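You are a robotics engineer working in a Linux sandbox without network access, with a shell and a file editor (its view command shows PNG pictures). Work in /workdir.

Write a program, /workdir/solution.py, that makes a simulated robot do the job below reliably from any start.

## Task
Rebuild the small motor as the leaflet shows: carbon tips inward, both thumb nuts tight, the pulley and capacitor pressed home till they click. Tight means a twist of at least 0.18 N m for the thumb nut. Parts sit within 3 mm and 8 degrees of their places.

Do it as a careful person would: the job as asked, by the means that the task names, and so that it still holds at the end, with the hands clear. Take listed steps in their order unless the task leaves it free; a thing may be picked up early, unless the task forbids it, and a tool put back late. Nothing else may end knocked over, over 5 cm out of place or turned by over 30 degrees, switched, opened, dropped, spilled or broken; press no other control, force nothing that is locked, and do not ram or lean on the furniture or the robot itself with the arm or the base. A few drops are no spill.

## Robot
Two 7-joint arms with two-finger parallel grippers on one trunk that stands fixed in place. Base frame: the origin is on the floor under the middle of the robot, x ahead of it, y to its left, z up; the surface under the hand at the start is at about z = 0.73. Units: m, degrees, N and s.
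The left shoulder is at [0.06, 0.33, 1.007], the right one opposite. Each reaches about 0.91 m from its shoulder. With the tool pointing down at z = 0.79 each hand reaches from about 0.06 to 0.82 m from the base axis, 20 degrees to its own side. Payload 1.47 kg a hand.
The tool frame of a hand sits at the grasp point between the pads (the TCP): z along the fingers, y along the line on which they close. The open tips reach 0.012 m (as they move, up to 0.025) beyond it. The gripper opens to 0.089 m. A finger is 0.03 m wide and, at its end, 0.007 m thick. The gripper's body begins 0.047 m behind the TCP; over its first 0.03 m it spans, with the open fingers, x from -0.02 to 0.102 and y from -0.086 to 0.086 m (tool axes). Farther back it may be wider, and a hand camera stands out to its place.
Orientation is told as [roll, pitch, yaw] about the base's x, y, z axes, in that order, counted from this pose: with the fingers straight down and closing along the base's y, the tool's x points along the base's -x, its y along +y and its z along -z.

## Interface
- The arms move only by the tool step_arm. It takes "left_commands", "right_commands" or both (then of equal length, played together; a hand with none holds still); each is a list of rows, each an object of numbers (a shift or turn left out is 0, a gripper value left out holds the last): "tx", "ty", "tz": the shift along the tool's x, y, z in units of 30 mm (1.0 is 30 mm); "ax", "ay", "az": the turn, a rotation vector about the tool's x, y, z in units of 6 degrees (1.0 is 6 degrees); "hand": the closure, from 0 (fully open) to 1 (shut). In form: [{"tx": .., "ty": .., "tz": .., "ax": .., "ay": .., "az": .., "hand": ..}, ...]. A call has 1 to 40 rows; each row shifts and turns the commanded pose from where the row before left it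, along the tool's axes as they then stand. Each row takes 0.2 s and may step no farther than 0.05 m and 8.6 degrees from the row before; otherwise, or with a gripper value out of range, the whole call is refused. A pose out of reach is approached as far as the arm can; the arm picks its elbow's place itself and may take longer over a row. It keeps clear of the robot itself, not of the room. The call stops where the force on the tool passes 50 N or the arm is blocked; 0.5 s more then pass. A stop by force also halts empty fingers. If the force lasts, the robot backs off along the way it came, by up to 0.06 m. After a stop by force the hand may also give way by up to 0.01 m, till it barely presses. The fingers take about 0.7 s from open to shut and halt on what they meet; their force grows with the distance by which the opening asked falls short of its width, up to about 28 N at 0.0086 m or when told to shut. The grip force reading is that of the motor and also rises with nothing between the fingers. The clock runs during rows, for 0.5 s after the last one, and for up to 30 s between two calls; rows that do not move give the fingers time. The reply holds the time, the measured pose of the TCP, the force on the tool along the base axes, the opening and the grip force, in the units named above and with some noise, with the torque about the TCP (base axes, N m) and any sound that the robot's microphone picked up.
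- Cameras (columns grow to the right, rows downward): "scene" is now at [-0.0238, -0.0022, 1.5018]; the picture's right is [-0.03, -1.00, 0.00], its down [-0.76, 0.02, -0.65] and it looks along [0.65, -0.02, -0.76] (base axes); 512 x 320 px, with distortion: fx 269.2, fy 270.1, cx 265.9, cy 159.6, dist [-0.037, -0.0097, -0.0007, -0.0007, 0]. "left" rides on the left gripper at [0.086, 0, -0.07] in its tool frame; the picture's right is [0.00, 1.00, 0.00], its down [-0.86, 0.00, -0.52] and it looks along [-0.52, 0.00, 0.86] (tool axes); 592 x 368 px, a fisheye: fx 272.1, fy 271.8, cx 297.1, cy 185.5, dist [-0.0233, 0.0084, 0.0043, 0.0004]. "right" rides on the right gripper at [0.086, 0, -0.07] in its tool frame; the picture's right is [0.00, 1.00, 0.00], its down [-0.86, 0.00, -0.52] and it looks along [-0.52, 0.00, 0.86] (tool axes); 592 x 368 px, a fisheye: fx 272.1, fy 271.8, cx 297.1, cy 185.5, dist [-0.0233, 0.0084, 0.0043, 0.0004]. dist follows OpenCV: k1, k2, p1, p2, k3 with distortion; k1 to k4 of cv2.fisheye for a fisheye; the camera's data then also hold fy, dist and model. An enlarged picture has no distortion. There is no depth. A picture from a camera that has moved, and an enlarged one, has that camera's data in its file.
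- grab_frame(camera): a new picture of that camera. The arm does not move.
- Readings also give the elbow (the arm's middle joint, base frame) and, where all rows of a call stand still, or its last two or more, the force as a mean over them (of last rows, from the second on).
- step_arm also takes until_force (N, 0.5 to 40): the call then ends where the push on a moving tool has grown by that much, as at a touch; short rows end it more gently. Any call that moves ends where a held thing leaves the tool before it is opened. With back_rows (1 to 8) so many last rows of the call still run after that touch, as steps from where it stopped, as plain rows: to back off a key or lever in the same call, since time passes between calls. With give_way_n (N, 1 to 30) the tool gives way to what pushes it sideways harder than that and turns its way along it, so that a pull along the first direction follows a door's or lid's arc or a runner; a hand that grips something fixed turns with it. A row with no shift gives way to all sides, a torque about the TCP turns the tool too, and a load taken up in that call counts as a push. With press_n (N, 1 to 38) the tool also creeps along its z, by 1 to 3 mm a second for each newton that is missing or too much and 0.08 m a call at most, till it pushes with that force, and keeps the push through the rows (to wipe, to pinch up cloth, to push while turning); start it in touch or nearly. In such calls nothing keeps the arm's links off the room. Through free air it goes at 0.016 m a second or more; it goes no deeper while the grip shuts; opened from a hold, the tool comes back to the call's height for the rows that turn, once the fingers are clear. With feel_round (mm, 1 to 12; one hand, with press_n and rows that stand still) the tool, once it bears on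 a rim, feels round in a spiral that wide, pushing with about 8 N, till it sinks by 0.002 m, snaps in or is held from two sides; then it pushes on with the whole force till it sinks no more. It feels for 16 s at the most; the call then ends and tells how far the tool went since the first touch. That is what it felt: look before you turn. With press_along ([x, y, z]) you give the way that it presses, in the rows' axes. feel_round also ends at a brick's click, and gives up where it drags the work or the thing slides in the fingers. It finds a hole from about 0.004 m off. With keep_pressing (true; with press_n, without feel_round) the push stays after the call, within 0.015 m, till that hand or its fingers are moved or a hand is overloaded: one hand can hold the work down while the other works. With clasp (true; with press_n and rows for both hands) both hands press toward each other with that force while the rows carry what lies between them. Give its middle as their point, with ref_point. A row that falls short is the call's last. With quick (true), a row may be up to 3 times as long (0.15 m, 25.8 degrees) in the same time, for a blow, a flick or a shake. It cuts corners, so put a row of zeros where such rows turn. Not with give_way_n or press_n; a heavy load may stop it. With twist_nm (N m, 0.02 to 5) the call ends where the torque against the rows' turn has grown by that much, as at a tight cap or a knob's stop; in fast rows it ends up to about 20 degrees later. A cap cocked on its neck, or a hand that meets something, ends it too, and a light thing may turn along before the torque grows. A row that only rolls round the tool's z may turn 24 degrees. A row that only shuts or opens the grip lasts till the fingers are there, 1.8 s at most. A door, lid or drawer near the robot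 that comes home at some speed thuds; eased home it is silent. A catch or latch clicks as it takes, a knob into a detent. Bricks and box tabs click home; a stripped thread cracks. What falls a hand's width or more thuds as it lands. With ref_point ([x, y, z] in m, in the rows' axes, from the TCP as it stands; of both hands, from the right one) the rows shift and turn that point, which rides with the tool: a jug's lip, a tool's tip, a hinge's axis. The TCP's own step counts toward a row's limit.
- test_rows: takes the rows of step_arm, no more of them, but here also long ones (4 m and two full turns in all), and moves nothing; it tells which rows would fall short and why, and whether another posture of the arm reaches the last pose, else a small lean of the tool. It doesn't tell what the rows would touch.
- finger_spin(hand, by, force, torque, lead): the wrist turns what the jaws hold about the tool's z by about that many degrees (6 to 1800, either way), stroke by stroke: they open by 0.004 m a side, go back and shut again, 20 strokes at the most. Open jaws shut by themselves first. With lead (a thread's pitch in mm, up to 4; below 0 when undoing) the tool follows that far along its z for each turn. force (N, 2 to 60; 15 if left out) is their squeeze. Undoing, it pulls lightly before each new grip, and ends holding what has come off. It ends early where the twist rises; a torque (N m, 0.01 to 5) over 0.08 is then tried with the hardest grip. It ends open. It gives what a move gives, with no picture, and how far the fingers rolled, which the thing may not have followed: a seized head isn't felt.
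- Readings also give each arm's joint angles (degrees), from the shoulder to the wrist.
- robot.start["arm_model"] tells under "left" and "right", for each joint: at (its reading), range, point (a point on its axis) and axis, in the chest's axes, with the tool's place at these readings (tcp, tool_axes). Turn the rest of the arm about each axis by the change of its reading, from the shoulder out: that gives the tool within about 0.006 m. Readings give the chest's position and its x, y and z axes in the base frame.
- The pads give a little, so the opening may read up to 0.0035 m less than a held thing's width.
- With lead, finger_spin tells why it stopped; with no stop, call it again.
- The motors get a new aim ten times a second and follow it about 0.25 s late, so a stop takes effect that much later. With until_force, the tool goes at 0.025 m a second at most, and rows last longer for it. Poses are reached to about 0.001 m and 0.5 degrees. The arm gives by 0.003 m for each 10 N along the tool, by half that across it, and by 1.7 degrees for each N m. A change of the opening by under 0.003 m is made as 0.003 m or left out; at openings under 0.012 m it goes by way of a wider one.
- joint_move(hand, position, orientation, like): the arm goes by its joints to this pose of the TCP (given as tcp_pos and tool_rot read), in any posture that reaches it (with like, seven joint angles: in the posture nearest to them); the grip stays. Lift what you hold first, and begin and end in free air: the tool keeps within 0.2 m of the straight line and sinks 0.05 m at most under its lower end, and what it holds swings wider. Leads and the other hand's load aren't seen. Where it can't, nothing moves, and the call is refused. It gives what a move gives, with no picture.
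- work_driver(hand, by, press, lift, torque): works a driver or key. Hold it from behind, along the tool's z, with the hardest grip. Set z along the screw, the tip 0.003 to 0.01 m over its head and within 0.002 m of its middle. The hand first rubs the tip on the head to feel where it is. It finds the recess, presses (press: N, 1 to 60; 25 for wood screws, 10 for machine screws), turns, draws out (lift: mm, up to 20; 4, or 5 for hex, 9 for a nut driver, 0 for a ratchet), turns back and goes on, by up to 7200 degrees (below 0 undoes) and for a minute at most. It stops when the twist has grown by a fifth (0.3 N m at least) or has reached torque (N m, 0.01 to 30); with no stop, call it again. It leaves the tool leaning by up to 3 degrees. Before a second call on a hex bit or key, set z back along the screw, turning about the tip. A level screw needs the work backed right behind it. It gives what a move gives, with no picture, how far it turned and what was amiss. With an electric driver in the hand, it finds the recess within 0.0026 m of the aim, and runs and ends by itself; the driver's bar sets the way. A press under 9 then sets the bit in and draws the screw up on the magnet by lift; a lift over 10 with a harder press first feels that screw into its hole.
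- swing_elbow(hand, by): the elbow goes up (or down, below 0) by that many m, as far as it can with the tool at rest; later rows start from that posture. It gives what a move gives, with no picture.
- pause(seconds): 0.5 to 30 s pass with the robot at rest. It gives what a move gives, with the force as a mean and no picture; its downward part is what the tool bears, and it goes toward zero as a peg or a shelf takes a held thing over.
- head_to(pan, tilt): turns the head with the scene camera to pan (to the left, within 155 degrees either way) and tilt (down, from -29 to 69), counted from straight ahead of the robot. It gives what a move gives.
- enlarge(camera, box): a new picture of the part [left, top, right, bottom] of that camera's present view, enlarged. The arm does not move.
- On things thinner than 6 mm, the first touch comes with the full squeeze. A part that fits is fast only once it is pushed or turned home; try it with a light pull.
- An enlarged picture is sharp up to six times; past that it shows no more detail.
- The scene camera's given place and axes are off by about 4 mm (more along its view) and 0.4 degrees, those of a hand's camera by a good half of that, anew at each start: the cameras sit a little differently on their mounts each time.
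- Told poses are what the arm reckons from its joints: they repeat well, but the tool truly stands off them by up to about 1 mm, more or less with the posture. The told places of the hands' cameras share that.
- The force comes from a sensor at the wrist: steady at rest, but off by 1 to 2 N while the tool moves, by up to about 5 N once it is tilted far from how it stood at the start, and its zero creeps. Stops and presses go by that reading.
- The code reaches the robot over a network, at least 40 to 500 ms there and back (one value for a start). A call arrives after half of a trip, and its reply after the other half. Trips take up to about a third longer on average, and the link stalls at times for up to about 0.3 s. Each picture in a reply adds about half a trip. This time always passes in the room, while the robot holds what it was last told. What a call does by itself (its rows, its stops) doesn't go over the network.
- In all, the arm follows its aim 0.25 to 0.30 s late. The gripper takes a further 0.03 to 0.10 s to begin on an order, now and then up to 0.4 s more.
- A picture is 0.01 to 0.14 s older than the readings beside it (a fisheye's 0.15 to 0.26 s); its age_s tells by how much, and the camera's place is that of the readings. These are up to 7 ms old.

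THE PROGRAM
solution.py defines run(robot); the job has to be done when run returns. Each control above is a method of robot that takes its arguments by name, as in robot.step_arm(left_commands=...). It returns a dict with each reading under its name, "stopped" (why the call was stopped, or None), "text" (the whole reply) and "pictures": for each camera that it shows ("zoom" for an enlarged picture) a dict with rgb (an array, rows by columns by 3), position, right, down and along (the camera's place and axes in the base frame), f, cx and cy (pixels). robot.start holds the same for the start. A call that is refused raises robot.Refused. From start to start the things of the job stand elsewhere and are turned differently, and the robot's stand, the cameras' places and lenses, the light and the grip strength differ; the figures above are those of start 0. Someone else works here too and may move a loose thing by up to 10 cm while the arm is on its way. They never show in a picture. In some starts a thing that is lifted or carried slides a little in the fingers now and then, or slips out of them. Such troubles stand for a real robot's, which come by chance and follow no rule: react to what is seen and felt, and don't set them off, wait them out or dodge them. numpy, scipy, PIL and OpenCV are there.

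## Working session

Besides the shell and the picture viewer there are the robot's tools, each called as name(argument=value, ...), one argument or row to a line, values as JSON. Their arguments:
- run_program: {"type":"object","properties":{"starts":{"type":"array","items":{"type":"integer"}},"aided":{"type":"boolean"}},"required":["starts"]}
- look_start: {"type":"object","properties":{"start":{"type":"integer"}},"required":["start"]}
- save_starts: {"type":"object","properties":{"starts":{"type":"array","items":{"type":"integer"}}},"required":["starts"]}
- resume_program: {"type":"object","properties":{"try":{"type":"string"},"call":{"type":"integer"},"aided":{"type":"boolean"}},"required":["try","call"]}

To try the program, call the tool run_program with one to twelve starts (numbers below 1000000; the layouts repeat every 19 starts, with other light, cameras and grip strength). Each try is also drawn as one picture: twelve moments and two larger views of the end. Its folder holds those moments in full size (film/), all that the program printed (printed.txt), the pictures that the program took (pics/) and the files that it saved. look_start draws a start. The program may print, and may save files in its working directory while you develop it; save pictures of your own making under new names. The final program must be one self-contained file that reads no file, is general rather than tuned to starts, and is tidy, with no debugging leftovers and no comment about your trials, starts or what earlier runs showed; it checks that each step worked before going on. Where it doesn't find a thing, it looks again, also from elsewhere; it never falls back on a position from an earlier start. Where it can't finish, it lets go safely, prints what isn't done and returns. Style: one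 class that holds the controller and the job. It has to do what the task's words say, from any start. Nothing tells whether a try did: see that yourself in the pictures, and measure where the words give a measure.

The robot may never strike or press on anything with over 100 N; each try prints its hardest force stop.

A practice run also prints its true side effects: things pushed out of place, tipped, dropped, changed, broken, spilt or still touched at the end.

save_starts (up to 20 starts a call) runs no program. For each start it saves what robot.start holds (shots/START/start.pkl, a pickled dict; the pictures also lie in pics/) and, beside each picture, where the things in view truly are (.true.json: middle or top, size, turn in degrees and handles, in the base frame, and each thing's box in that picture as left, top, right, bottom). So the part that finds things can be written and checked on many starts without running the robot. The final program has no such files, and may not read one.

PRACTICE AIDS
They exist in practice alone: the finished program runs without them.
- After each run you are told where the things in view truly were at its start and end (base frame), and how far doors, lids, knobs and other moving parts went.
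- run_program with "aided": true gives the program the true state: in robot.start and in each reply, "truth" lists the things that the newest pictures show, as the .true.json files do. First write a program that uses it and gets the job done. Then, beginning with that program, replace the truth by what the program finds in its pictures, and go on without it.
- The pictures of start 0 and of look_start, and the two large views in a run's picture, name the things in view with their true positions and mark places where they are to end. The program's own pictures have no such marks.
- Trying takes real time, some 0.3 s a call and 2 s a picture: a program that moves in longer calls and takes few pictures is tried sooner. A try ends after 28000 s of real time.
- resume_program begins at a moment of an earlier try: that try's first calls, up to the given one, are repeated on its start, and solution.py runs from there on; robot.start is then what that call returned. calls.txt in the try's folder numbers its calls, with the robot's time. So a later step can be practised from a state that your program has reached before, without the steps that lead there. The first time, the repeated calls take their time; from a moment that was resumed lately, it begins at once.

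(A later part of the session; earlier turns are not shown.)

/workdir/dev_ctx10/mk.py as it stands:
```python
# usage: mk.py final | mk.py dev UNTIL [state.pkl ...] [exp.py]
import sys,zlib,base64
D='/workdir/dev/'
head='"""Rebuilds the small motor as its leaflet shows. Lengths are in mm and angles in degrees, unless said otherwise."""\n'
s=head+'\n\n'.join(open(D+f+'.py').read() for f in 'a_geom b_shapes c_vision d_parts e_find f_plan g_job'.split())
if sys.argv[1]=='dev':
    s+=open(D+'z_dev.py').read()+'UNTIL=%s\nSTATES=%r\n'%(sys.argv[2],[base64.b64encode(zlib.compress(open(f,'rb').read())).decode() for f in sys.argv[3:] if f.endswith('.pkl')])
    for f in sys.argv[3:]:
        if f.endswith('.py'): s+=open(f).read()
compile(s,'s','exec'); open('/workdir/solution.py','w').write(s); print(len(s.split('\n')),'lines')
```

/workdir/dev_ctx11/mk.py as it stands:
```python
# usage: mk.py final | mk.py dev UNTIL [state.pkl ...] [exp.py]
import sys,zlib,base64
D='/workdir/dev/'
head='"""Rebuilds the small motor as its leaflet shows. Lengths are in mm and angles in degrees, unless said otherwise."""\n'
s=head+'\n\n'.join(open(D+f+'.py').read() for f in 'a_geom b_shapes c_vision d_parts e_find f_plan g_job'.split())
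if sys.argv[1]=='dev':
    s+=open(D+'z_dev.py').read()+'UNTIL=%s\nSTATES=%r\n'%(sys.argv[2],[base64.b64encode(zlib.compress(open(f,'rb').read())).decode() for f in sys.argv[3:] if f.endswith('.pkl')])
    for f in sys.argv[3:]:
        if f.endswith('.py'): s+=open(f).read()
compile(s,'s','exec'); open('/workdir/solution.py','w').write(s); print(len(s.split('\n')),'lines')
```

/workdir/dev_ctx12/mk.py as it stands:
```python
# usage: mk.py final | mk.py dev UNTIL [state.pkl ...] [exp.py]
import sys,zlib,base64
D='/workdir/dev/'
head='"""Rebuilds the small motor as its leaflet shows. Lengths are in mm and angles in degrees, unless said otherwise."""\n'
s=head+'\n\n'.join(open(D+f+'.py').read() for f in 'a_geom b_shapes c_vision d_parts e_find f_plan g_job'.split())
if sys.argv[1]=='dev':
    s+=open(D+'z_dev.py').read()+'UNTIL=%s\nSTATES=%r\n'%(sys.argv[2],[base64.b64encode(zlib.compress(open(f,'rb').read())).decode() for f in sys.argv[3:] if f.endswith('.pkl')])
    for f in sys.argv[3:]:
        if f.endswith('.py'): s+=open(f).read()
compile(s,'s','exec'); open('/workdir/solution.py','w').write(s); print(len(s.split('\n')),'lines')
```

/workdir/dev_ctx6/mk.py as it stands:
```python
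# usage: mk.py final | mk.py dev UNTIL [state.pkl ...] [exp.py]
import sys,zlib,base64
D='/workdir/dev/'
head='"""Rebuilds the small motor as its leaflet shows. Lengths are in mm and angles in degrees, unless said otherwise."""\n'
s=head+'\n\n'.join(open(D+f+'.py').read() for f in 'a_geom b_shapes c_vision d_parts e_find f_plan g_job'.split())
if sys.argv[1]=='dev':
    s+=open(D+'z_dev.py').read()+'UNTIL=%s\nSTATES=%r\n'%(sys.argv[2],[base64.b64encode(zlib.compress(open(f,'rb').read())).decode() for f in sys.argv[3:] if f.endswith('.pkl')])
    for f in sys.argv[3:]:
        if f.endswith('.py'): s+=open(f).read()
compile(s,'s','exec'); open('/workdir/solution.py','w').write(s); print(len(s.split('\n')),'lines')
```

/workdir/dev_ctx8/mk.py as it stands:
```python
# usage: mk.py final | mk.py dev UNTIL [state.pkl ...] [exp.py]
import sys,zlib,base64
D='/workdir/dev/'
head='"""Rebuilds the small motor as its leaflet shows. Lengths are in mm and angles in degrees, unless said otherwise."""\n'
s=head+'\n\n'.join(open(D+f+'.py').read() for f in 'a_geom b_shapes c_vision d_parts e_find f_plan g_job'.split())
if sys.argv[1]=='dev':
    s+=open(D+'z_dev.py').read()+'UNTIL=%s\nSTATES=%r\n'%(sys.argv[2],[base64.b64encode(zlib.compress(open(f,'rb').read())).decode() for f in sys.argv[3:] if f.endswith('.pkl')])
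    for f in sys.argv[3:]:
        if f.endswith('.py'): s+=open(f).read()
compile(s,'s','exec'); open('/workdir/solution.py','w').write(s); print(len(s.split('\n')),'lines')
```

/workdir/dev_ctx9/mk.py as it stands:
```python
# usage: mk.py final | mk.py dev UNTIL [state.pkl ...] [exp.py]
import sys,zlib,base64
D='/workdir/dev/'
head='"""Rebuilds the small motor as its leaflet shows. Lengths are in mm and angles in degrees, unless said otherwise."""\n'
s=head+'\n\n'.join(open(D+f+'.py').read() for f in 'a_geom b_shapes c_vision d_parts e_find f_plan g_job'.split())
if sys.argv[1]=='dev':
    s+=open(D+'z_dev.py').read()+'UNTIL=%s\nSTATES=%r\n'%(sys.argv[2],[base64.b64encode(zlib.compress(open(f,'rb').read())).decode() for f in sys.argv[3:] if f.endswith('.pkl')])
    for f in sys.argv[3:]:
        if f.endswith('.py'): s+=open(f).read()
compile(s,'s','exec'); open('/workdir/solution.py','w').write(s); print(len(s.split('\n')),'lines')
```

```bash
cd /workdir && sed -n 435,468p runs/039_start216/log.txt | cut -c1-200; sed -n 490,560p runs/039_start216/log.txt | cut -c1-200; ls runs/039_start216/pics | sed -n 1,5p; cat dev/show.py
```

```text
[198 572]      off [-0.9 -0.1 -0.3] [ 0.  -0.2  0.3]
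[199 575]   step_a r 10 {'until_force': 6} [ 619.3 -387.5  765.1] F [-1.3  0.9  0.5] M [-0.12 -0.21  0.03] w18.9 
[199 575]      off [ 0.6 -0.3 -0.6] [-0.   0.3  0.2]
[200 577]   step_a r 1  [ 619.4 -387.4  765. ] F [-1.5  0.9  0.5] M [-0.11 -0.23  0.02] w9.6 
[200 577]      off [ 0.7 -0.2 -0.7] [-0.   0.3  0.2]
[201 584]   step_a r 25  [429.7  97.3 998.5] F [-1.1  1.6 -1.6] M [-0.2   0.17 -0.29] w9.6 
[201 584]      off [ 0.9  1.  -0.6] [-0.5  0.3 -0.1]
[202 584]   view right [302. 157. 422. 278.] register
[202 584]     fit fit_base base sup0.46 sc0.73 [654.3 100.7 744.1] z[ 0.    -0.001  1.   ] yaw-90.3 d [0.8 1.  0.2] [ 0.1 -0.1 -0.4]
[202 584]     fit fit_base base sup0.69 sc0.90 [656.5 100.9 744.2] z[ 0.    -0.001  1.   ] yaw-89.8 d [1.  1.2 0.4] [ 0.  -0.1  0. ]
[202 584]     fit fit_base base sup0.45 sc0.70 [653.5 100.8 744.1] z[ 0.    -0.002  1.   ] yaw-89.8 d [2.  1.1 0.2] [ 0.1 -0.1  0.1]
[202 584]     fit fit_base base sup0.69 sc0.90 [656.4 100.9 744.3] z[ 0.001 -0.001  1.   ] yaw-89.8 d [ 2.9 -0.8  0.4] [ 0.  -0.1  0. ]
[202 584]     fit fit_base base sup0.40 sc0.67 [655.9  98.1 744.1] z[ 0. -0.  1.] yaw-90.2 d [2.4 0.4 0.3] [-0.  -0.1 -0.4]
[203 584]   view right [224. 197. 371. 344.] close_up
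[203 584]     held sup0.80 sc0.97
[203 584]     sight rotor [ 1.3 -0.2  0.9] [0.1 0.4 0.4] 
[204 590]   step_a r 7  [643.2  93.2 998.3] F [-1.4  1.7 -1.5] M [-0.21  0.16 -0.32] w9.6 
[204 590]      off [ 1.1  0.5 -0.4] [ 0.  -0.1 -0.1]
[205 595]   step_a r 21 {'until_force': 8} [643.4  93.1 896. ] F [-1.7  1.6 -1.9] M [-0.2   0.21 -0.32] w9.6 
[205 595]      off [ 1.3  0.4 -0.4] [-0.   0.  -0.1]
[206 596]   step_a r 2  [643.4  93.3 896.4] F [-1.4  1.7 -1.7] M [-0.19  0.17 -0.3 ] w9.6 
[206 596]      off [ 1.3  0.6 -0. ] [-0.  -0.  -0.1]
[207 597]   step_a r 2  [642.5  93.2 896.4] F [-1.1  1.6 -1.7] M [-0.19  0.17 -0.29] w9.6 
[208 599]   step_a r 2  [642.5  92.1 897. ] F [-0.8  1.6 -1.7] M [-0.2   0.19 -0.28] w9.6 
[209 603]   step_a r 22 {'until_force': 6} [641.9  92.8 874.5] F [-1.4  1.8 -1.8] M [-0.2   0.25 -0.29] w9.6  stopped in row 17 (right hand): FORCE
[209 603]      off [-0.2  0.1 10.1] [0. 0. 0.]
[210 606]   step_a r 7 {'until_force': 6} [641.6  92.9 868.8] F [-1.6  1.4  1.5] M [-0.2   0.21 -0.31] w9.6  stopped in row 7 (right hand): FORCE
[210 606]      off [-0.2  0.1  4.4] [ 0.  -0.1 -0.1]
[210 606]     SHORT 2.4 gate 24.0 end -2.0 dF [-0.8 -0.2  3.2]
[211 607]   step_a r 1  [642.7  93.  868.7] F [-1.1  1.6  1.7] M [-0.19  0.14 -0.29] w14.4 
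[211 607]      off [ 1.1  0.1 -0.1] [0. 0. 0.]
[212 610]   step_a r 6  [643.2  92.4 959.3] F [-1.1  1.6  1.7] M [-0.18  0.14 -0.3 ] w14.4 
[212 610]      off [ 1.6 -0.5 -0.8] [-0.   0.   0.1]
[213 610]   view right [211. 201. 378. 368.] register
[221 634]     fit fit_base base sup0.32 sc0.66 [659.   99.9 743.9] z[ 0.001 -0.     1.   ] yaw-90.3 d [ 0.5 -1.  -0.3] [-0.   0.  -0.5]
[221 634]     fit fit_base base sup0.69 sc1.03 [653.1 100.1 744. ] z[ 0.001 -0.     1.   ] yaw-89.9 d [-1.4 -0.8 -0.2] [-0.   0.1 -0.1]
[221 634]     fit fit_base base sup0.28 sc0.77 [655.8 102.  744. ] z[0. 0. 1.] yaw-89.8 d [-0.7 -0.9 -0.3] [-0. -0.  0.]
[221 634]     fit fit_base base sup0.35 sc0.75 [656.4  99.8 744. ] z[-0. -0.  1.] yaw-90.4 d [-0.1  0.9 -0.2] [-0.  -0.  -0.5]
[221 634]     fit sits_at rotor sup0.84 sc1.01 [653.4  99.9 743. ] z[0.011 0.012 1.   ] yaw-89.9 d [ 0.3 -0.1 -2. ] [-0.7  0.6 -0. ]
[221 634]     fit sits_at rotor sup0.62 sc0.78 [653.3 100.  745.5] z[0.015 0.019 1.   ] yaw-89.9 d [ 0.2 -0.1 -2.5] [-1.1  0.8  0. ]
[221 634]     fit sits_at rotor sup0.62 sc0.74 [653.5  99.9 748.1] z[0.014 0.022 1.   ] yaw-89.9 d [ 0.4 -0.1 -3. ] [-1.3  0.8  0. ]
[221 634]     SITS True 1 
[222 634]   view left [ 32. 105. 190. 262.] register
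[222 634]     fit fit_base base sup0.74 sc1.09 [653.2 100.  744. ] z[ 0.001 -0.     1.   ] yaw-89.9 d [ 0.1 -0.1 -0. ] [-0.  0.  0.]
[222 634]     fit sits_at rotor sup0.78 sc0.98 [653.5  99.8 743.3] z[0.01 0.01 1.  ] yaw-89.9 d [ 0.3 -0.2 -1.8] [-0.6  0.5  0. ]
[222 634]     fit sits_at rotor sup0.57 sc0.77 [653.3 100.  745.5] z[0.014 0.016 1.   ] yaw-89.9 d [ 0.2 -0.  -2.5] [-0.9  0.7  0. ]
[222 634]     fit sits_at rotor sup0.62 sc0.74 [653.6  99.9 748.1] z[0.013 0.018 1.   ] yaw-89.9 d [ 0.4 -0.1 -2.9] [-1.1  0.7  0. ]
[222 634]     SITS True 1 
[222 634] ==== STEP 8 sleeve call 222 
[222 634]     plan sleeve 1.5 left w 14 [10.  0. 26.] yaw-86 lean-0 roll1 c0.4 l0.0 | yaw-210 lean-0 roll0 c0.5 l0.0 
[222 634]     plan sleeve 1.6 left w 14 [ 0.  0. 40.] yaw-178 lean1 roll-1 c0.0 l0.0 | yaw-210 lean-0 roll0 c0.5 l0.0 
[222 634]     plan sleeve 1.5 left w 14 [10.  0. 26.] yaw-86 lean-0 roll1 c0.4 l0.0 | yaw-210 lean-0 roll0 c0.5 l0.0 
[223 646]   step_a l 29  [480.  143.1 927.9] F [0.9 0.  0.2] M [0.   0.1  0.11] w62.7 
[224 646]   view left [408. 128. 520. 240.] inspect
[224 646]     note sleeve sc1.13 [677.8 212.1 745. ] z[ 0. -0.  1.] 
[224 646]     plan sleeve 1.5 left w 14 [10.  0. 26.] yaw-82 lean0 roll-0 c0.4 l0.0 | yaw-210 lean-0 roll0 c0.5 l0.0 
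[225 653]   step_a l 15  [680.2 202.6 794.8] F [0.6 0.  0.3] M [0.03 0.08 0.03] w22.7 
[225 653]      off [ 0.9  0.4 -0.1] [ 0.  -0.1  0.1]
[226 653]   view left [243. 144. 348. 249.] close_up
[226 653]     note sleeve sc1.19 [678.3 212.6 745. ] z[ 0. -0.  1.] 
[226 653]     plan sleeve 1.5 left w 14 [10.  0. 26.] yaw-82 lean0 roll-0 c0.4 l0.0 | yaw-210 lean-0 roll0 c0.5 l0.0 
[227 655]   step_a l 2  [680.2 202.5 795. ] F [0.6 0.  0.4] M [0.03 0.07 0.03] w22.7 
[228 658]   step_a l 10 {'until_force': 6} [679.6 202.6 756.1] F [-0.1 -0.1  0.4] M [ 0.04 -0.03  0.03] w22.7 
[229 660]   step_a l 1  [679.8 202.6 756.2] F [-0.1  0.   0.5] M [ 0.03 -0.02  0.03] w14.1 
[230 666]   step_a l 25  [622.9 157.3 920.3] F [0.3 0.  0.4] M [0.03 0.05 0.03] w14.1 
[231 666]   view left [255.   0. 448. 193.] register
[231 666]     fit fit_base base sup0.67 sc0.97 [653.9  99.7 744.1] z[0.002 0.001 1.   ] yaw-89.8 d [ 0.8 -0.3  0.1] [-0.1  0.   0.1]
[231 666]     fit fit_base base sup0.66 sc0.96 [653.9  99.7 744.1] z[0.002 0.001 1.   ] yaw-89.8 d [-1.2 -0.4  0.1] [-0.1  0.   0.1]
[231 666]     fit fit_base base sup0.36 sc0.76 [652.8 100.2 744. ] z[0. 0. 1.] yaw-91.1 d [ 1.6  0.1 -0.1] [-0.  -0.1 -1.2]
[231 666]     fit fit_base base sup0.66 sc0.96 [653.9  99.7 744.1] z[0.002 0.001 1.   ] yaw-89.8 d [ 0.8 -2.3  0.1] [-0.1  0.   0.1]
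[231 666]     fit fit_base base sup0.66 sc0.97 [653.9  99.5 744.1] z[0.002 0.001 1.   ] yaw-89.9 d [0.8 1.5 0.1] [-0.1  0.  -0. ]
[232 666]   view left [236. 185. 358. 308.] close_up
[232 666]     held sup0.92 sc1.10
[232 666]     sight sleeve [0.1 0.9 0.3] [0.  0.6 0. ] 
[233 669]   step_a l 2  [645.  146.2 919.9] F [0.3 0.2 0.5] M [-0.01  0.03  0.01] w14.1 
[233 669]      off [-0.8  0.6 -0.5] [-0.2 -0.2 -0.2]
[234 670]   step_a l 4 {'until_force': 8} [646.  145.8 901.7] F [ 0.4 -0.6  0.4] M [0.11 0.06 0.03] w14.1 
[235 672]   step_a l 2  [645.9 145.6 901.7] F [ 0.2 -0.2  0.7] M [0.05 0.03 0.03] w14.1 
[236 677]   step_a l 20 {'until_force': 6} [646.4 145.  845.3] F [-0.2  0.   3.1] M [0.03 0.01 0.03] w14.1 
[236 677]      off [ 0.7 -0.6  1.6] [0.2 0.3 0.3]
[236 677]     SHORT -0.4 gate 49.6 end -2.0 dF [-0.4  0.2  2.4]
[237 678]   step_a l 1  [646.4 145.  845.4] F [0.  0.  0.7] M [0.04 0.02 0.03] w14.1 
[237 678]      off [ 0.7 -0.6 -0.2] [0.2 0.4 0.3]
[238 679]   step_a l 1  [646.4 144.9 845.3] F [0.2 0.1 0.4] M [0.01 0.   0.04] w17.9 
[238 679]      off [ 0.7 -0.7 -0.3] [0.2 0.4 0.3]
[239 681]   step_a l 6  [646.8 145.2 927.3] F [ 0.4 -0.2  0.3] M [0.05 0.06 0.04] w17.9 
[239 681]      off [ 1.1 -0.4 -0. ] [0.2 0.4 0.3]
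[240 681]   view left [258.   4. 438. 184.] register
[240 681]     fit fit_base base sup0.66 sc0.57 [654.1  99.7 743.9] z[ 0. -0.  1.] yaw-89.7 d [ 0.2 -0.  -0.2] [ 0.1 -0.1  0.1]
[240 681]     fit fit_base base sup0.48 sc0.46 [656.7  99.7 744. ] z[-0.001 -0.     1.   ] yaw-89.8 d [ 0.8  0.  -0.2] [ 0.1 -0.2 -0. ]
[240 681]     fit fit_base base sup0.67 sc0.57 [654.1  99.7 743.9] z[0. 0. 1.] yaw-89.7 d [ 2.2 -0.  -0.2] [ 0.1 -0.1  0.1]
[240 681]     fit fit_base base sup0.67 sc0.57 [654.1  99.7 743.9] z[ 0. -0.  1.] yaw-89.7 d [ 0.2 -2.  -0.2] [ 0.1 -0.1  0.1]
[240 681]     fit fit_base base sup0.66 sc0.58 [654.1  99.6 743.9] z[0. 0. 1.] yaw-89.7 d [ 0.2  2.  -0.2] [ 0.1 -0.1  0.1]
[240 681]     fit sits_at sleeve sup0.87 sc1.18 [653.4 139.3 817.2] z[-0.004  0.006  1.   ] yaw-119.7 d [-0.5 -0.4 -1.7] [-0.4 -0.3 -0. ]
[240 681]     fit sits_at sleeve sup0.63 sc0.99 [654.  139.  818.2] z[-0.069  0.043  0.997] yaw-119.7 d [-0.  -0.7 -3.8] [-2.5 -4.   0. ]
[240 681]     fit sits_at sleeve sup0.57 sc0.92 [653.5 139.2 821.8] z[-0.01   0.011  1.   ] yaw-119.7 d [-0.4 -0.5 -3.1] [-0.6 -0.6  0. ]
[240 681]     SITS True 1 
[240 681] ==== STEP 9 sleeve call 240 
[240 681]     plan sleeve 1.8 left w 14 [-1.  0. 35.] yaw-178 lean16 roll-1 c0.6 l0.0 | yaw-240 lean15 roll0 c0.6 l0.0 
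[240 681]     plan sleeve 1.8 left w 14 [-1.  0. 35.] yaw-178 lean16 roll-1 c0.6 l0.0 | yaw-240 lean15 roll0 c0.6 l0.0 
[241 688]   step_a l 16  [466.9 113.5 931.8] F [ 0.9 -0.6  0.6] M [0.11 0.16 0.07] w17.9 
[241 688]      off [0.6 0.3 0. ] [ 0.3  0.1 -0.1]
[242 688]   view left [ 79. 132. 188. 241.] inspect
[242 688]     note sleeve sc1.22 [492.1 323.2 745. ] z[ 0. -0. -1.] 
[242 688]     plan sleeve 1.7 left w 14 [ 5.  0. 33.] yaw-185 lean15 roll0 c0.7 l0.0 | yaw-165 lean15 roll-0 c0.6 l0.0 
000_left.json
000_left.png
000_right.json
000_right.png
000_scene.json
# show.py RUN N[:kind] ... : views with the believed poses drawn in
exec(open('/workdir/dev/off.py').read())
run=sys.argv[1]; ims=[]; lab=[]
for a in sys.argv[2:]:
    n=int(a.rstrip('r')); v,b=view(run,n); items=[]
    if not a.endswith('r'):
        for arm in b.arms.values():
            if arm.load: arm.load.T=arm.tool@arm.load.grip
        its=[*b.things(),*[arm.load for arm in b.arms.values() if arm.load]]
        im=(255*(v.rgb/255)**0.8).astype('u1')[:,:,::-1].copy()
        for it in its:
            if it.kind in('leaflet','left board','right board'): continue
            vv=b.seeing(v,it,*its[len(b.things()):]) if hasattr(v,'fingers') else v
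            p,t,s=seen_edges(it.shape,it.T,vv)
            for q in project(v,carry(it.T,p[s]))[0]: cv2.circle(im,(int(q[0]*16),int(q[1]*16)),12,(255,0,255),-1,cv2.LINE_AA,4)
    else: im=draw(v,[])
    ims.append(im); lab.append('%d %s'%(n,v.who))
sheet(ims,min(3,len(ims)),labels=lab)
```

```bash
cd /workdir && python dev/mk.py final && python -m pyflakes solution.py 2>&1 | head; grep -n "open(\|pickle\|print(" solution.py; md5sum solution.py
```

```text
2237 lines
python3.13: No module named pyflakes
2232:            print(f"Not done, because {trouble}. Still to fit: {', '.join(place.kind for place in self.to_do())}.")
a6d89530da60ac7b6f9834fbcc98d0cc  solution.py
```

run_program(
  starts=[223,224,225,226,227,228,229,230,231,232,233,234],
)

```text
start 223: the program ran to its end; ended at 1425 s after 483 calls; force stops 0; side effects: none; picture: runs/040_start223/film.png
truly, at the start (base frame, m): ball bearing middle [0.698, 0.216, 0.743], turned 180.0 degrees; ball bearing middle [0.607, -0.176, 0.743], turned -29.0 degrees; brush plate middle [0.587, 0.307, 0.751], turned -90.0 degrees; brush holder middle [0.652, 0.399, 0.738], turned 91.0 degrees; brush holder middle [0.521, 0.21, 0.747], turned 75.0 degrees; spacer sleeve middle [0.504, 0.17, 0.754], turned 146.0 degrees; spacer sleeve middle [0.67, 0.119, 0.754], turned 54.0 degrees; spacer sleeve middle [0.511, -0.2, 0.754], turned -157.0 degrees; spacer sleeve middle [0.562, -0.408, 0.745], turned -163.0 degrees; small stator middle [0.753, 0.428, 0.753], turned -95.0 degrees; wound rotor middle [0.813, -0.271, 0.8], turned 177.0 degrees; cooling fan middle [0.728, -0.332, 0.748], turned -90.0 degrees; bearing bracket middle [0.648, -0.298, 0.753], turned -90.0 degrees; washer middle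 [0.591, -0.233, 0.748], turned -90.0 degrees; washer middle [0.591, -0.283, 0.748], turned -90.0 degrees; thumb nut middle [0.523, -0.161, 0.747], turned 11.0 degrees
truly, at the end (base frame, m): ball bearing middle [0.655, 0.0, 0.861], turned -179.0 degrees; ball bearing middle [0.655, 0.0, 0.748], turned -15.0 degrees; brush plate middle [0.655, 0.0, 0.764], turned -90.0 degrees; brush holder middle [0.628, 0.0, 0.773], turned 90.0 degrees; brush holder middle [0.682, 0.0, 0.773], turned -90.0 degrees; spacer sleeve middle [0.655, -0.04, 0.78], turned 132.0 degrees; spacer sleeve middle [0.654, 0.04, 0.78], turned 38.0 degrees; spacer sleeve middle [0.655, 0.039, 0.834], turned -98.0 degrees; spacer sleeve middle [0.654, -0.04, 0.834], turned 167.0 degrees; small stator middle [0.655, 0.0, 0.807], turned 90.0 degrees; wound rotor middle [0.655, 0.0, 0.815], turned -152.0 degrees; cooling fan middle [0.655, 0.0, 0.839], turned -60.0 degrees; bearing bracket middle [0.655, -0.001, 0.855], turned -90.0 degrees; washer middle [0.655, -0.04, 0.858], turned 19.0 degrees; washer middle [0.655, 0.04, 0.858], turned 25.0 degrees; thumb nut middle [0.655, 0.04, 0.867], turned -15.0 degrees

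start 224: the program ran to its end; ended at 1562 s after 457 calls; force stops 0; side effects: none; picture: runs/040_start224/film.png
truly, at the start (base frame, m): ball bearing middle [0.418, 0.158, 0.743], turned -161.0 degrees; ball bearing middle [0.45, -0.247, 0.743], turned 95.0 degrees; brush plate middle [0.49, 0.27, 0.751], turned -90.0 degrees; brush holder middle [0.483, 0.053, 0.738], turned -76.0 degrees; brush holder middle [0.436, 0.05, 0.738], turned 3.0 degrees; spacer sleeve middle [0.557, 0.053, 0.745], turned 51.0 degrees; spacer sleeve middle [0.39, 0.223, 0.745], turned 174.0 degrees; spacer sleeve middle [0.443, -0.204, 0.754], turned 123.0 degrees; spacer sleeve middle [0.598, -0.269, 0.754], turned 117.0 degrees; small stator middle [0.763, 0.271, 0.753], turned 151.0 degrees; wound rotor middle [0.671, -0.26, 0.809], turned -66.0 degrees; cooling fan middle [0.629, -0.379, 0.748], turned -94.0 degrees; bearing bracket middle [0.552, -0.338, 0.753], turned -94.0 degrees; washer middle [0.5, -0.269, 0.748], turned -94.0 degrees; washer middle [0.496, -0.319, 0.748], turned -94.0 degrees; thumb nut middle [0.414, -0.376, 0.747], turned -150.0 degrees
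truly, at the end (base frame, m): ball bearing middle [0.554, -0.05, 0.748], turned 131.0 degrees; ball bearing middle [0.555, -0.05, 0.861], turned 109.0 degrees; brush plate middle [0.555, -0.051, 0.764], turned -90.0 degrees; brush holder middle [0.528, -0.05, 0.773], turned 90.0 degrees; brush holder middle [0.582, -0.051, 0.773], turned -90.0 degrees; spacer sleeve middle [0.554, -0.09, 0.78], turned 123.0 degrees; spacer sleeve middle [0.555, -0.09, 0.834], turned -121.0 degrees; spacer sleeve middle [0.555, -0.01, 0.78], turned -179.0 degrees; spacer sleeve middle [0.555, -0.01, 0.834], turned 101.0 degrees; small stator middle [0.554, -0.05, 0.807], turned 90.0 degrees; wound rotor middle [0.554, -0.05, 0.815], turned -35.0 degrees; cooling fan middle [0.554, -0.051, 0.839], turned -30.0 degrees; bearing bracket middle [0.555, -0.051, 0.855], turned -90.0 degrees; washer middle [0.554, -0.09, 0.858], turned 63.0 degrees; washer middle [0.555, -0.01, 0.858], turned 70.0 degrees; thumb nut middle [0.555, -0.09, 0.867], turned -158.0 degrees

start 225: the program ran to its end; ended at 2210 s after 836 calls; force stops 1, the hardest at 50 N; side effects: none; picture: runs/040_start225/film.png
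truly, at the start (base frame, m): ball bearing middle [0.387, 0.258, 0.734], turned 4.0 degrees; ball bearing middle [0.574, -0.105, 0.743], turned -179.0 degrees; brush plate middle [0.49, 0.37, 0.751], turned -90.0 degrees; brush holder middle [0.567, 0.425, 0.747], turned -171.0 degrees; brush holder middle [0.41, 0.395, 0.747], turned -161.0 degrees; spacer sleeve middle [0.559, 0.348, 0.754], turned 91.0 degrees; spacer sleeve middle [0.495, 0.466, 0.736], turned 178.0 degrees; spacer sleeve middle [0.419, -0.23, 0.754], turned 153.0 degrees; spacer sleeve middle [0.385, -0.303, 0.745], turned 161.0 degrees; small stator middle [0.633, 0.417, 0.762], turned -97.0 degrees; wound rotor middle [0.685, -0.118, 0.809], turned -72.0 degrees; cooling fan middle [0.636, -0.289, 0.748], turned -90.0 degrees; bearing bracket middle [0.532, -0.267, 0.754], turned -72.0 degrees; washer middle [0.499, -0.189, 0.748], turned -90.0 degrees; washer middle [0.5, -0.239, 0.75], turned -90.0 degrees; thumb nut middle [0.428, -0.118, 0.747], turned 53.0 degrees
truly, at the end (base frame, m): ball bearing middle [0.555, 0.051, 0.861], turned 0.0 degrees; ball bearing middle [0.555, 0.051, 0.748], turned -118.0 degrees; brush plate middle [0.556, 0.05, 0.764], turned -90.0 degrees; brush holder middle [0.583, 0.05, 0.773], turned -90.0 degrees; brush holder middle [0.529, 0.05, 0.773], turned 90.0 degrees; spacer sleeve middle [0.555, 0.09, 0.78], turned 108.0 degrees; spacer sleeve middle [0.555, 0.01, 0.834], turned 98.0 degrees; spacer sleeve middle [0.555, 0.011, 0.78], turned 112.0 degrees; spacer sleeve middle [0.555, 0.09, 0.834], turned -52.0 degrees; small stator middle [0.555, 0.051, 0.807], turned 90.0 degrees; wound rotor middle [0.555, 0.051, 0.815], turned -41.0 degrees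; cooling fan middle [0.554, 0.051, 0.839], turned -30.0 degrees; bearing bracket middle [0.555, 0.051, 0.855], turned 90.0 degrees; washer middle [0.555, 0.091, 0.858], turned -69.0 degrees; washer middle [0.555, 0.011, 0.858], turned -81.0 degrees; thumb nut middle [0.555, 0.09, 0.867], turned 26.0 degrees

start 226: the program ran to its end; ended at 1471 s after 457 calls; force stops 0; side effects: none; picture: runs/040_start226/film.png
truly, at the start (base frame, m): ball bearing middle [0.406, 0.288, 0.743], turned 29.0 degrees; ball bearing middle [0.552, -0.092, 0.743], turned -98.0 degrees; brush plate middle [0.461, 0.444, 0.751], turned -89.0 degrees; brush holder middle [0.386, 0.437, 0.747], turned -34.0 degrees; brush holder middle [0.563, 0.284, 0.747], turned -116.0 degrees; spacer sleeve middle [0.576, 0.213, 0.745], turned 159.0 degrees; spacer sleeve middle [0.532, 0.447, 0.754], turned -129.0 degrees; spacer sleeve middle [0.507, -0.112, 0.754], turned 83.0 degrees; spacer sleeve middle [0.449, -0.303, 0.754], turned 167.0 degrees; small stator middle [0.641, 0.47, 0.762], turned -148.0 degrees; wound rotor middle [0.639, -0.102, 0.809], turned 47.0 degrees; cooling fan middle [0.644, -0.263, 0.748], turned -86.0 degrees; bearing bracket middle [0.557, -0.208, 0.753], turned 87.0 degrees; washer middle [0.499, -0.175, 0.748], turned -86.0 degrees; washer middle [0.503, -0.224, 0.748], turned -86.0 degrees; thumb nut middle [0.449, -0.16, 0.747], turned -115.0 degrees
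truly, at the end (base frame, m): ball bearing middle [0.555, 0.1, 0.861], turned -6.0 degrees; ball bearing middle [0.555, 0.1, 0.748], turned -142.0 degrees; brush plate middle [0.554, 0.1, 0.764], turned -90.0 degrees; brush holder middle [0.581, 0.1, 0.773], turned -90.0 degrees; brush holder middle [0.527, 0.1, 0.773], turned 90.0 degrees; spacer sleeve middle [0.555, 0.139, 0.78], turned 169.0 degrees; spacer sleeve middle [0.555, 0.14, 0.834], turned 140.0 degrees; spacer sleeve middle [0.555, 0.06, 0.78], turned 65.0 degrees; spacer sleeve middle [0.555, 0.06, 0.834], turned -128.0 degrees; small stator middle [0.555, 0.1, 0.807], turned 90.0 degrees; wound rotor middle [0.554, 0.099, 0.815], turned 62.0 degrees; cooling fan middle [0.554, 0.099, 0.839], turned -29.0 degrees; bearing bracket middle [0.555, 0.1, 0.855], turned 90.0 degrees; washer middle [0.555, 0.139, 0.858], turned -66.0 degrees; washer middle [0.555, 0.06, 0.858], turned 68.0 degrees; thumb nut middle [0.555, 0.14, 0.867], turned -156.0 degrees

start 227: the program ran to its end; ended at 1470 s after 475 calls; force stops 0; side effects: none; picture: runs/040_start227/film.png
truly, at the start (base frame, m): ball bearing middle [0.726, 0.388, 0.743], turned -13.0 degrees; ball bearing middle [0.582, -0.043, 0.743], turned 148.0 degrees; brush plate middle [0.64, 0.47, 0.751], turned -90.0 degrees; brush holder middle [0.63, 0.254, 0.738], turned -154.0 degrees; brush holder middle [0.749, 0.491, 0.747], turned 28.0 degrees; spacer sleeve middle [0.676, 0.263, 0.745], turned 69.0 degrees; spacer sleeve middle [0.582, 0.358, 0.754], turned -46.0 degrees; spacer sleeve middle [0.676, -0.036, 0.754], turned -81.0 degrees; spacer sleeve middle [0.673, 0.026, 0.736], turned -173.0 degrees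; small stator middle [0.848, 0.504, 0.759], turned -171.0 degrees; wound rotor middle [0.761, -0.025, 0.809], turned 76.0 degrees; cooling fan middle [0.795, -0.184, 0.748], turned -81.0 degrees; bearing bracket middle [0.695, -0.141, 0.751], turned -102.0 degrees; washer middle [0.644, -0.107, 0.748], turned -81.0 degrees; washer middle [0.652, -0.156, 0.748], turned -81.0 degrees; thumb nut middle [0.599, -0.114, 0.747], turned -81.0 degrees
truly, at the end (base frame, m): ball bearing middle [0.706, 0.15, 0.861], turned -90.0 degrees; ball bearing middle [0.705, 0.15, 0.748], turned -166.0 degrees; brush plate middle [0.705, 0.15, 0.764], turned -90.0 degrees; brush holder middle [0.732, 0.15, 0.773], turned -90.0 degrees; brush holder middle [0.678, 0.15, 0.773], turned 90.0 degrees; spacer sleeve middle [0.705, 0.19, 0.834], turned 126.0 degrees; spacer sleeve middle [0.705, 0.19, 0.78], turned -73.0 degrees; spacer sleeve middle [0.705, 0.11, 0.78], turned -85.0 degrees; spacer sleeve middle [0.705, 0.11, 0.834], turned -53.0 degrees; small stator middle [0.706, 0.15, 0.807], turned 90.0 degrees; wound rotor middle [0.705, 0.15, 0.815], turned 91.0 degrees; cooling fan middle [0.705, 0.15, 0.839], turned -30.0 degrees; bearing bracket middle [0.705, 0.15, 0.855], turned -90.0 degrees; washer middle [0.705, 0.19, 0.858], turned -67.0 degrees; washer middle [0.705, 0.11, 0.858], turned -64.0 degrees; thumb nut middle [0.705, 0.19, 0.867], turned -117.0 degrees

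start 228: the program ran to its end; ended at 1319 s after 431 calls; force stops 0; side effects: none; picture: runs/040_start228/film.png
truly, at the start (base frame, m): ball bearing middle [0.518, 0.108, 0.734], turned -177.0 degrees; ball bearing middle [0.519, -0.193, 0.745], turned -19.0 degrees; brush plate middle [0.54, 0.32, 0.751], turned -90.0 degrees; brush holder middle [0.453, 0.243, 0.747], turned -115.0 degrees; brush holder middle [0.617, 0.294, 0.747], turned -164.0 degrees; spacer sleeve middle [0.653, 0.414, 0.736], turned 0.0 degrees; spacer sleeve middle [0.469, 0.279, 0.754], turned 172.0 degrees; spacer sleeve middle [0.475, -0.157, 0.754], turned -131.0 degrees; spacer sleeve middle [0.561, -0.147, 0.754], turned -105.0 degrees; small stator middle [0.721, 0.29, 0.762], turned -169.0 degrees; wound rotor middle [0.739, -0.289, 0.8], turned -25.0 degrees; cooling fan middle [0.664, -0.344, 0.748], turned -91.0 degrees; bearing bracket middle [0.563, -0.304, 0.753], turned 91.0 degrees; washer middle [0.529, -0.241, 0.748], turned -91.0 degrees; washer middle [0.528, -0.291, 0.748], turned -91.0 degrees; thumb nut middle [0.469, -0.231, 0.747], turned 105.0 degrees
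truly, at the end (base frame, m): ball bearing middle [0.606, 0.0, 0.861], turned 119.0 degrees; ball bearing middle [0.605, 0.0, 0.748], turned 45.0 degrees; brush plate middle [0.605, 0.0, 0.764], turned -90.0 degrees; brush holder middle [0.632, 0.0, 0.773], turned -90.0 degrees; brush holder middle [0.578, 0.0, 0.773], turned 90.0 degrees; spacer sleeve middle [0.605, -0.04, 0.834], turned 174.0 degrees; spacer sleeve middle [0.605, -0.04, 0.78], turned 127.0 degrees; spacer sleeve middle [0.604, 0.04, 0.78], turned -98.0 degrees; spacer sleeve middle [0.605, 0.04, 0.834], turned -88.0 degrees; small stator middle [0.605, 0.0, 0.807], turned 90.0 degrees; wound rotor middle [0.605, 0.0, 0.815], turned 5.0 degrees; cooling fan middle [0.606, 0.0, 0.839], turned -28.0 degrees; bearing bracket middle [0.605, 0.0, 0.855], turned -91.0 degrees; washer middle [0.605, 0.04, 0.858], turned 65.0 degrees; washer middle [0.605, -0.04, 0.858], turned 15.0 degrees; thumb nut middle [0.605, -0.04, 0.867], turned 107.0 degrees

start 229: the program ran to its end; ended at 1362 s after 441 calls; force stops 0; side effects: none; picture: runs/040_start229/film.png
truly, at the start (base frame, m): ball bearing middle [0.649, 0.08, 0.743], turned -96.0 degrees; ball bearing middle [0.518, -0.387, 0.743], turned 140.0 degrees; brush plate middle [0.59, 0.27, 0.751], turned -90.0 degrees; brush holder middle [0.515, 0.263, 0.747], turned -116.0 degrees; brush holder middle [0.56, 0.157, 0.747], turned 176.0 degrees; spacer sleeve middle [0.488, 0.19, 0.745], turned 33.0 degrees; spacer sleeve middle [0.692, 0.065, 0.745], turned 28.0 degrees; spacer sleeve middle [0.679, -0.209, 0.754], turned -170.0 degrees; spacer sleeve middle [0.532, -0.19, 0.754], turned 80.0 degrees; small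 stator middle [0.753, 0.333, 0.762], turned 150.0 degrees; wound rotor middle [0.722, -0.474, 0.8], turned 94.0 degrees; cooling fan middle [0.73, -0.385, 0.748], turned -90.0 degrees; bearing bracket middle [0.629, -0.302, 0.755], turned 154.0 degrees; washer middle [0.593, -0.335, 0.748], turned -90.0 degrees; thumb nut middle [0.517, -0.232, 0.747], turned 0.0 degrees; thumb nut middle [0.547, -0.335, 0.747], turned -90.0 degrees
truly, at the end (base frame, m): ball bearing middle [0.655, -0.05, 0.748], turned -106.0 degrees; ball bearing middle [0.655, -0.05, 0.861], turned 83.0 degrees; brush plate middle [0.655, -0.05, 0.764], turned -90.0 degrees; brush holder middle [0.627, -0.049, 0.773], turned 90.0 degrees; brush holder middle [0.682, -0.05, 0.773], turned -90.0 degrees; spacer sleeve middle [0.655, -0.01, 0.834], turned -28.0 degrees; spacer sleeve middle [0.655, -0.09, 0.834], turned 128.0 degrees; spacer sleeve middle [0.654, -0.09, 0.78], turned -156.0 degrees; spacer sleeve middle [0.654, -0.01, 0.78], turned 94.0 degrees; small stator middle [0.655, -0.05, 0.807], turned 90.0 degrees; wound rotor middle [0.655, -0.05, 0.815], turned 143.0 degrees; cooling fan middle [0.655, -0.05, 0.839], turned -14.0 degrees; bearing bracket middle [0.655, -0.05, 0.855], turned -90.0 degrees; washer middle [0.655, -0.09, 0.858], turned 68.0 degrees; washer middle [0.655, -0.01, 0.858], turned 21.0 degrees; thumb nut middle [0.655, -0.01, 0.867], turned -15.0 degrees

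start 230: the program ran to its end; ended at 1434 s after 441 calls; force stops 0; side effects: none; picture: runs/040_start230/film.png
truly, at the start (base frame, m): ball bearing middle [0.514, 0.328, 0.743], turned -154.0 degrees; ball bearing middle [0.557, -0.02, 0.743], turned 66.0 degrees; brush plate middle [0.484, 0.442, 0.751], turned -83.0 degrees; brush holder middle [0.393, 0.445, 0.746], turned 97.0 degrees; brush holder middle [0.467, 0.355, 0.747], turned -176.0 degrees; spacer sleeve middle [0.522, 0.28, 0.754], turned 165.0 degrees; spacer sleeve middle [0.419, 0.368, 0.754], turned 67.0 degrees; spacer sleeve middle [0.427, -0.04, 0.754], turned -55.0 degrees; spacer sleeve middle [0.493, -0.256, 0.754], turned 62.0 degrees; small stator middle [0.619, 0.542, 0.758], turned 33.0 degrees; wound rotor middle [0.668, -0.28, 0.8], turned 14.0 degrees; cooling fan middle [0.632, -0.199, 0.748], turned -89.0 degrees; bearing bracket middle [0.551, -0.166, 0.753], turned -89.0 degrees; washer middle [0.493, -0.102, 0.748], turned -89.0 degrees; washer middle [0.494, -0.152, 0.748], turned -89.0 degrees; thumb nut middle [0.447, -0.102, 0.747], turned -89.0 degrees
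truly, at the end (base frame, m): ball bearing middle [0.555, 0.15, 0.861], turned -163.0 degrees; ball bearing middle [0.555, 0.15, 0.748], turned 71.0 degrees; brush plate middle [0.555, 0.15, 0.764], turned -90.0 degrees; brush holder middle [0.528, 0.15, 0.773], turned 90.0 degrees; brush holder middle [0.582, 0.149, 0.773], turned -90.0 degrees; spacer sleeve middle [0.555, 0.19, 0.834], turned 84.0 degrees; spacer sleeve middle [0.554, 0.11, 0.834], turned 23.0 degrees; spacer sleeve middle [0.555, 0.11, 0.78], turned -7.0 degrees; spacer sleeve middle [0.555, 0.19, 0.78], turned 75.0 degrees; small stator middle [0.555, 0.15, 0.807], turned -90.0 degrees; wound rotor middle [0.555, 0.15, 0.815], turned 59.0 degrees; cooling fan middle [0.555, 0.15, 0.839], turned -30.0 degrees; bearing bracket middle [0.555, 0.15, 0.855], turned -90.0 degrees; washer middle [0.555, 0.19, 0.858], turned -112.0 degrees; washer middle [0.555, 0.11, 0.858], turned -113.0 degrees; thumb nut middle [0.555, 0.19, 0.867], turned -124.0 degrees

start 231: the program ran to its end; ended at 1471 s after 514 calls; force stops 0; side effects: none; picture: runs/040_start231/film.png
truly, at the start (base frame, m): ball bearing middle [0.515, 0.069, 0.739], turned -121.0 degrees; ball bearing middle [0.676, -0.244, 0.743], turned -153.0 degrees; brush plate middle [0.59, 0.27, 0.751], turned -90.0 degrees; brush holder middle [0.651, 0.185, 0.747], turned -89.0 degrees; brush holder middle [0.487, 0.215, 0.736], turned -25.0 degrees; spacer sleeve middle [0.519, 0.186, 0.754], turned -3.0 degrees; spacer sleeve middle [0.656, 0.066, 0.745], turned -80.0 degrees; spacer sleeve middle [0.637, -0.298, 0.754], turned 88.0 degrees; spacer sleeve middle [0.512, -0.457, 0.736], turned 1.0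 degrees; small stator middle [0.786, 0.325, 0.758], turned 120.0 degrees; wound rotor middle [0.781, -0.452, 0.8], turned -53.0 degrees; cooling fan middle [0.73, -0.385, 0.748], turned -90.0 degrees; bearing bracket middle [0.65, -0.397, 0.751], turned 110.0 degrees; washer middle [0.593, -0.285, 0.748], turned -90.0 degrees; washer middle [0.593, -0.335, 0.748], turned -90.0 degrees; thumb nut middle [0.527, -0.295, 0.747], turned -173.0 degrees
truly, at the end (base frame, m): ball bearing middle [0.655, -0.05, 0.748], turned -22.0 degrees; ball bearing middle [0.655, -0.05, 0.861], turned -180.0 degrees; brush plate middle [0.654, -0.05, 0.764], turned -90.0 degrees; brush holder middle [0.627, -0.05, 0.773], turned 90.0 degrees; brush holder middle [0.682, -0.05, 0.773], turned -90.0 degrees; spacer sleeve middle [0.655, -0.01, 0.78], turned -62.0 degrees; spacer sleeve middle [0.655, -0.01, 0.834], turned -9.0 degrees; spacer sleeve middle [0.654, -0.09, 0.78], turned 136.0 degrees; spacer sleeve middle [0.655, -0.09, 0.834], turned -170.0 degrees; small stator middle [0.655, -0.05, 0.807], turned 90.0 degrees; wound rotor middle [0.654, -0.05, 0.815], turned -7.0 degrees; cooling fan middle [0.654, -0.05, 0.839], turned -16.0 degrees; bearing bracket middle [0.655, -0.05, 0.855], turned 90.0 degrees; washer middle [0.655, -0.09, 0.858], turned -126.0 degrees; washer middle [0.655, -0.01, 0.858], turned 22.0 degrees; thumb nut middle [0.655, -0.01, 0.867], turned 176.0 degrees

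start 232: the program ran to its end; ended at 1582 s after 425 calls; force stops 0; side effects: mo brush on the floor; picture: runs/040_start232/film.png
truly, at the start (base frame, m): ball bearing middle [0.42, 0.143, 0.743], turned -95.0 degrees; ball bearing middle [0.518, -0.209, 0.743], turned 121.0 degrees; brush plate middle [0.49, 0.27, 0.751], turned -90.0 degrees; brush holder middle [0.55, 0.127, 0.747], turned 32.0 degrees; brush holder middle [0.379, 0.062, 0.738], turned -175.0 degrees; spacer sleeve middle [0.476, 0.082, 0.754], turned -17.0 degrees; spacer sleeve middle [0.568, 0.315, 0.754], turned -32.0 degrees; spacer sleeve middle [0.554, -0.256, 0.754], turned 69.0 degrees; spacer sleeve middle [0.386, -0.186, 0.745], turned -161.0 degrees; small stator middle [0.655, 0.322, 0.762], turned -137.0 degrees; wound rotor middle [0.684, -0.284, 0.809], turned -30.0 degrees; cooling fan middle [0.639, -0.382, 0.748], turned -91.0 degrees; bearing bracket middle [0.56, -0.345, 0.753], turned -91.0 degrees; washer middle [0.504, -0.279, 0.748], turned -91.0 degrees; washer middle [0.503, -0.329, 0.748], turned -91.0 degrees; thumb nut middle [0.436, -0.243, 0.747], turned -142.0 degrees
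truly, at the end (base frame, m): ball bearing middle [0.555, -0.05, 0.748], turned -168.0 degrees; ball bearing middle [0.518, -0.209, 0.743], turned 121.0 degrees; brush plate middle [0.556, -0.05, 0.764], turned -90.0 degrees; brush holder middle [0.667, 0.188, 0.006], turned 5.0 degrees; brush holder middle [0.582, -0.05, 0.773], turned -90.0 degrees; spacer sleeve middle [0.476, 0.082, 0.754], turned -17.0 degrees; spacer sleeve middle [0.568, 0.315, 0.754], turned -32.0 degrees; spacer sleeve middle [0.554, -0.256, 0.754], turned 69.0 degrees; spacer sleeve middle [0.386, -0.186, 0.745], turned -161.0 degrees; small stator middle [0.655, 0.322, 0.762], turned -137.0 degrees; wound rotor middle [0.684, -0.284, 0.809], turned -30.0 degrees; cooling fan middle [0.639, -0.382, 0.748], turned -91.0 degrees; bearing bracket middle [0.56, -0.345, 0.753], turned -91.0 degrees; washer middle [0.504, -0.279, 0.748], turned -91.0 degrees; washer middle [0.503, -0.329, 0.748], turned -91.0 degrees; thumb nut middle [0.436, -0.243, 0.747], turned -142.0 degrees
Not done, because no holder is to be seen. Still to fit: holder, sleeve, sleeve, stator, rotor, sleeve, sleeve, fan, bracket, washer, washer, bearing, nut, nut, capacitor, pulley.

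start 233: the program ran to its end; ended at 1740 s after 528 calls; force stops 0; side effects: none; picture: runs/040_start233/film.png
truly, at the start (base frame, m): ball bearing middle [0.578, 0.243, 0.745], turned 132.0 degrees; ball bearing middle [0.638, -0.134, 0.743], turned -175.0 degrees; brush plate middle [0.628, 0.393, 0.751], turned -94.0 degrees; brush holder middle [0.546, 0.386, 0.747], turned 142.0 degrees; brush holder middle [0.659, 0.204, 0.747], turned 25.0 degrees; spacer sleeve middle [0.566, 0.313, 0.754], turned -178.0 degrees; spacer sleeve middle [0.707, 0.211, 0.754], turned -135.0 degrees; spacer sleeve middle [0.562, -0.288, 0.754], turned 156.0 degrees; spacer sleeve middle [0.601, -0.091, 0.754], turned 126.0 degrees; small stator middle [0.781, 0.446, 0.762], turned 77.0 degrees; wound rotor middle [0.836, -0.204, 0.8], turned -120.0 degrees; cooling fan middle [0.765, -0.288, 0.748], turned -94.0 degrees; bearing bracket middle [0.688, -0.248, 0.753], turned -94.0 degrees; washer middle [0.635, -0.18, 0.748], turned -94.0 degrees; washer middle [0.632, -0.23, 0.748], turned -94.0 degrees; thumb nut middle [0.698, -0.108, 0.747], turned 35.0 degrees
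truly, at the end (base frame, m): ball bearing middle [0.705, 0.05, 0.861], turned 104.0 degrees; ball bearing middle [0.705, 0.05, 0.748], turned -175.0 degrees; brush plate middle [0.705, 0.05, 0.764], turned -90.0 degrees; brush holder middle [0.678, 0.05, 0.773], turned 90.0 degrees; brush holder middle [0.732, 0.05, 0.773], turned -90.0 degrees; spacer sleeve middle [0.704, 0.09, 0.834], turned 167.0 degrees; spacer sleeve middle [0.705, 0.01, 0.78], turned -135.0 degrees; spacer sleeve middle [0.705, 0.01, 0.834], turned 154.0 degrees; spacer sleeve middle [0.705, 0.09, 0.78], turned 139.0 degrees; small stator middle [0.705, 0.05, 0.807], turned -90.0 degrees; wound rotor middle [0.705, 0.05, 0.815], turned -106.0 degrees; cooling fan middle [0.705, 0.05, 0.839], turned -91.0 degrees; bearing bracket middle [0.705, 0.05, 0.855], turned -90.0 degrees; washer middle [0.705, 0.01, 0.858], turned -122.0 degrees; washer middle [0.705, 0.09, 0.858], turned 16.0 degrees; thumb nut middle [0.705, 0.09, 0.867], turned -21.0 degrees

start 234: the program ran to its end; ended at 1383 s after 451 calls; force stops 0; side effects: none; picture: runs/040_start234/film.png
truly, at the start (base frame, m): ball bearing middle [0.386, 0.26, 0.734], turned 41.0 degrees; ball bearing middle [0.473, -0.155, 0.743], turned 84.0 degrees; brush plate middle [0.49, 0.37, 0.751], turned -90.0 degrees; brush holder middle [0.508, 0.231, 0.747], turned 6.0 degrees; brush holder middle [0.465, 0.258, 0.747], turned 93.0 degrees; spacer sleeve middle [0.399, 0.162, 0.745], turned 99.0 degrees; spacer sleeve middle [0.573, 0.297, 0.754], turned -104.0 degrees; spacer sleeve middle [0.51, -0.132, 0.754], turned -94.0 degrees; spacer sleeve middle [0.475, -0.062, 0.745], turned 52.0 degrees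; small stator middle [0.658, 0.417, 0.762], turned -71.0 degrees; wound rotor middle [0.696, -0.235, 0.8], turned -19.0 degrees; cooling fan middle [0.63, -0.297, 0.748], turned -90.0 degrees; bearing bracket middle [0.549, -0.262, 0.753], turned -90.0 degrees; washer middle [0.492, -0.197, 0.748], turned -90.0 degrees; washer middle [0.492, -0.247, 0.748], turned -90.0 degrees; thumb nut middle [0.412, -0.154, 0.747], turned -26.0 degrees
truly, at the end (base frame, m): ball bearing middle [0.555, 0.05, 0.861], turned 3.0 degrees; ball bearing middle [0.555, 0.05, 0.748], turned 146.0 degrees; brush plate middle [0.555, 0.05, 0.764], turned -90.0 degrees; brush holder middle [0.582, 0.05, 0.773], turned -90.0 degrees; brush holder middle [0.528, 0.05, 0.773], turned 90.0 degrees; spacer sleeve middle [0.555, 0.01, 0.78], turned 53.0 degrees; spacer sleeve middle [0.555, 0.089, 0.834], turned 176.0 degrees; spacer sleeve middle [0.554, 0.01, 0.834], turned -94.0 degrees; spacer sleeve middle [0.554, 0.09, 0.78], turned 65.0 degrees; small stator middle [0.555, 0.05, 0.807], turned -90.0 degrees; wound rotor middle [0.555, 0.05, 0.815], turned -4.0 degrees; cooling fan middle [0.555, 0.05, 0.839], turned -31.0 degrees; bearing bracket middle [0.555, 0.049, 0.855], turned -90.0 degrees; washer middle [0.555, 0.09, 0.858], turned -112.0 degrees; washer middle [0.555, 0.01, 0.858], turned 68.0 degrees; thumb nut middle [0.555, 0.09, 0.867], turned -54.0 degrees
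```

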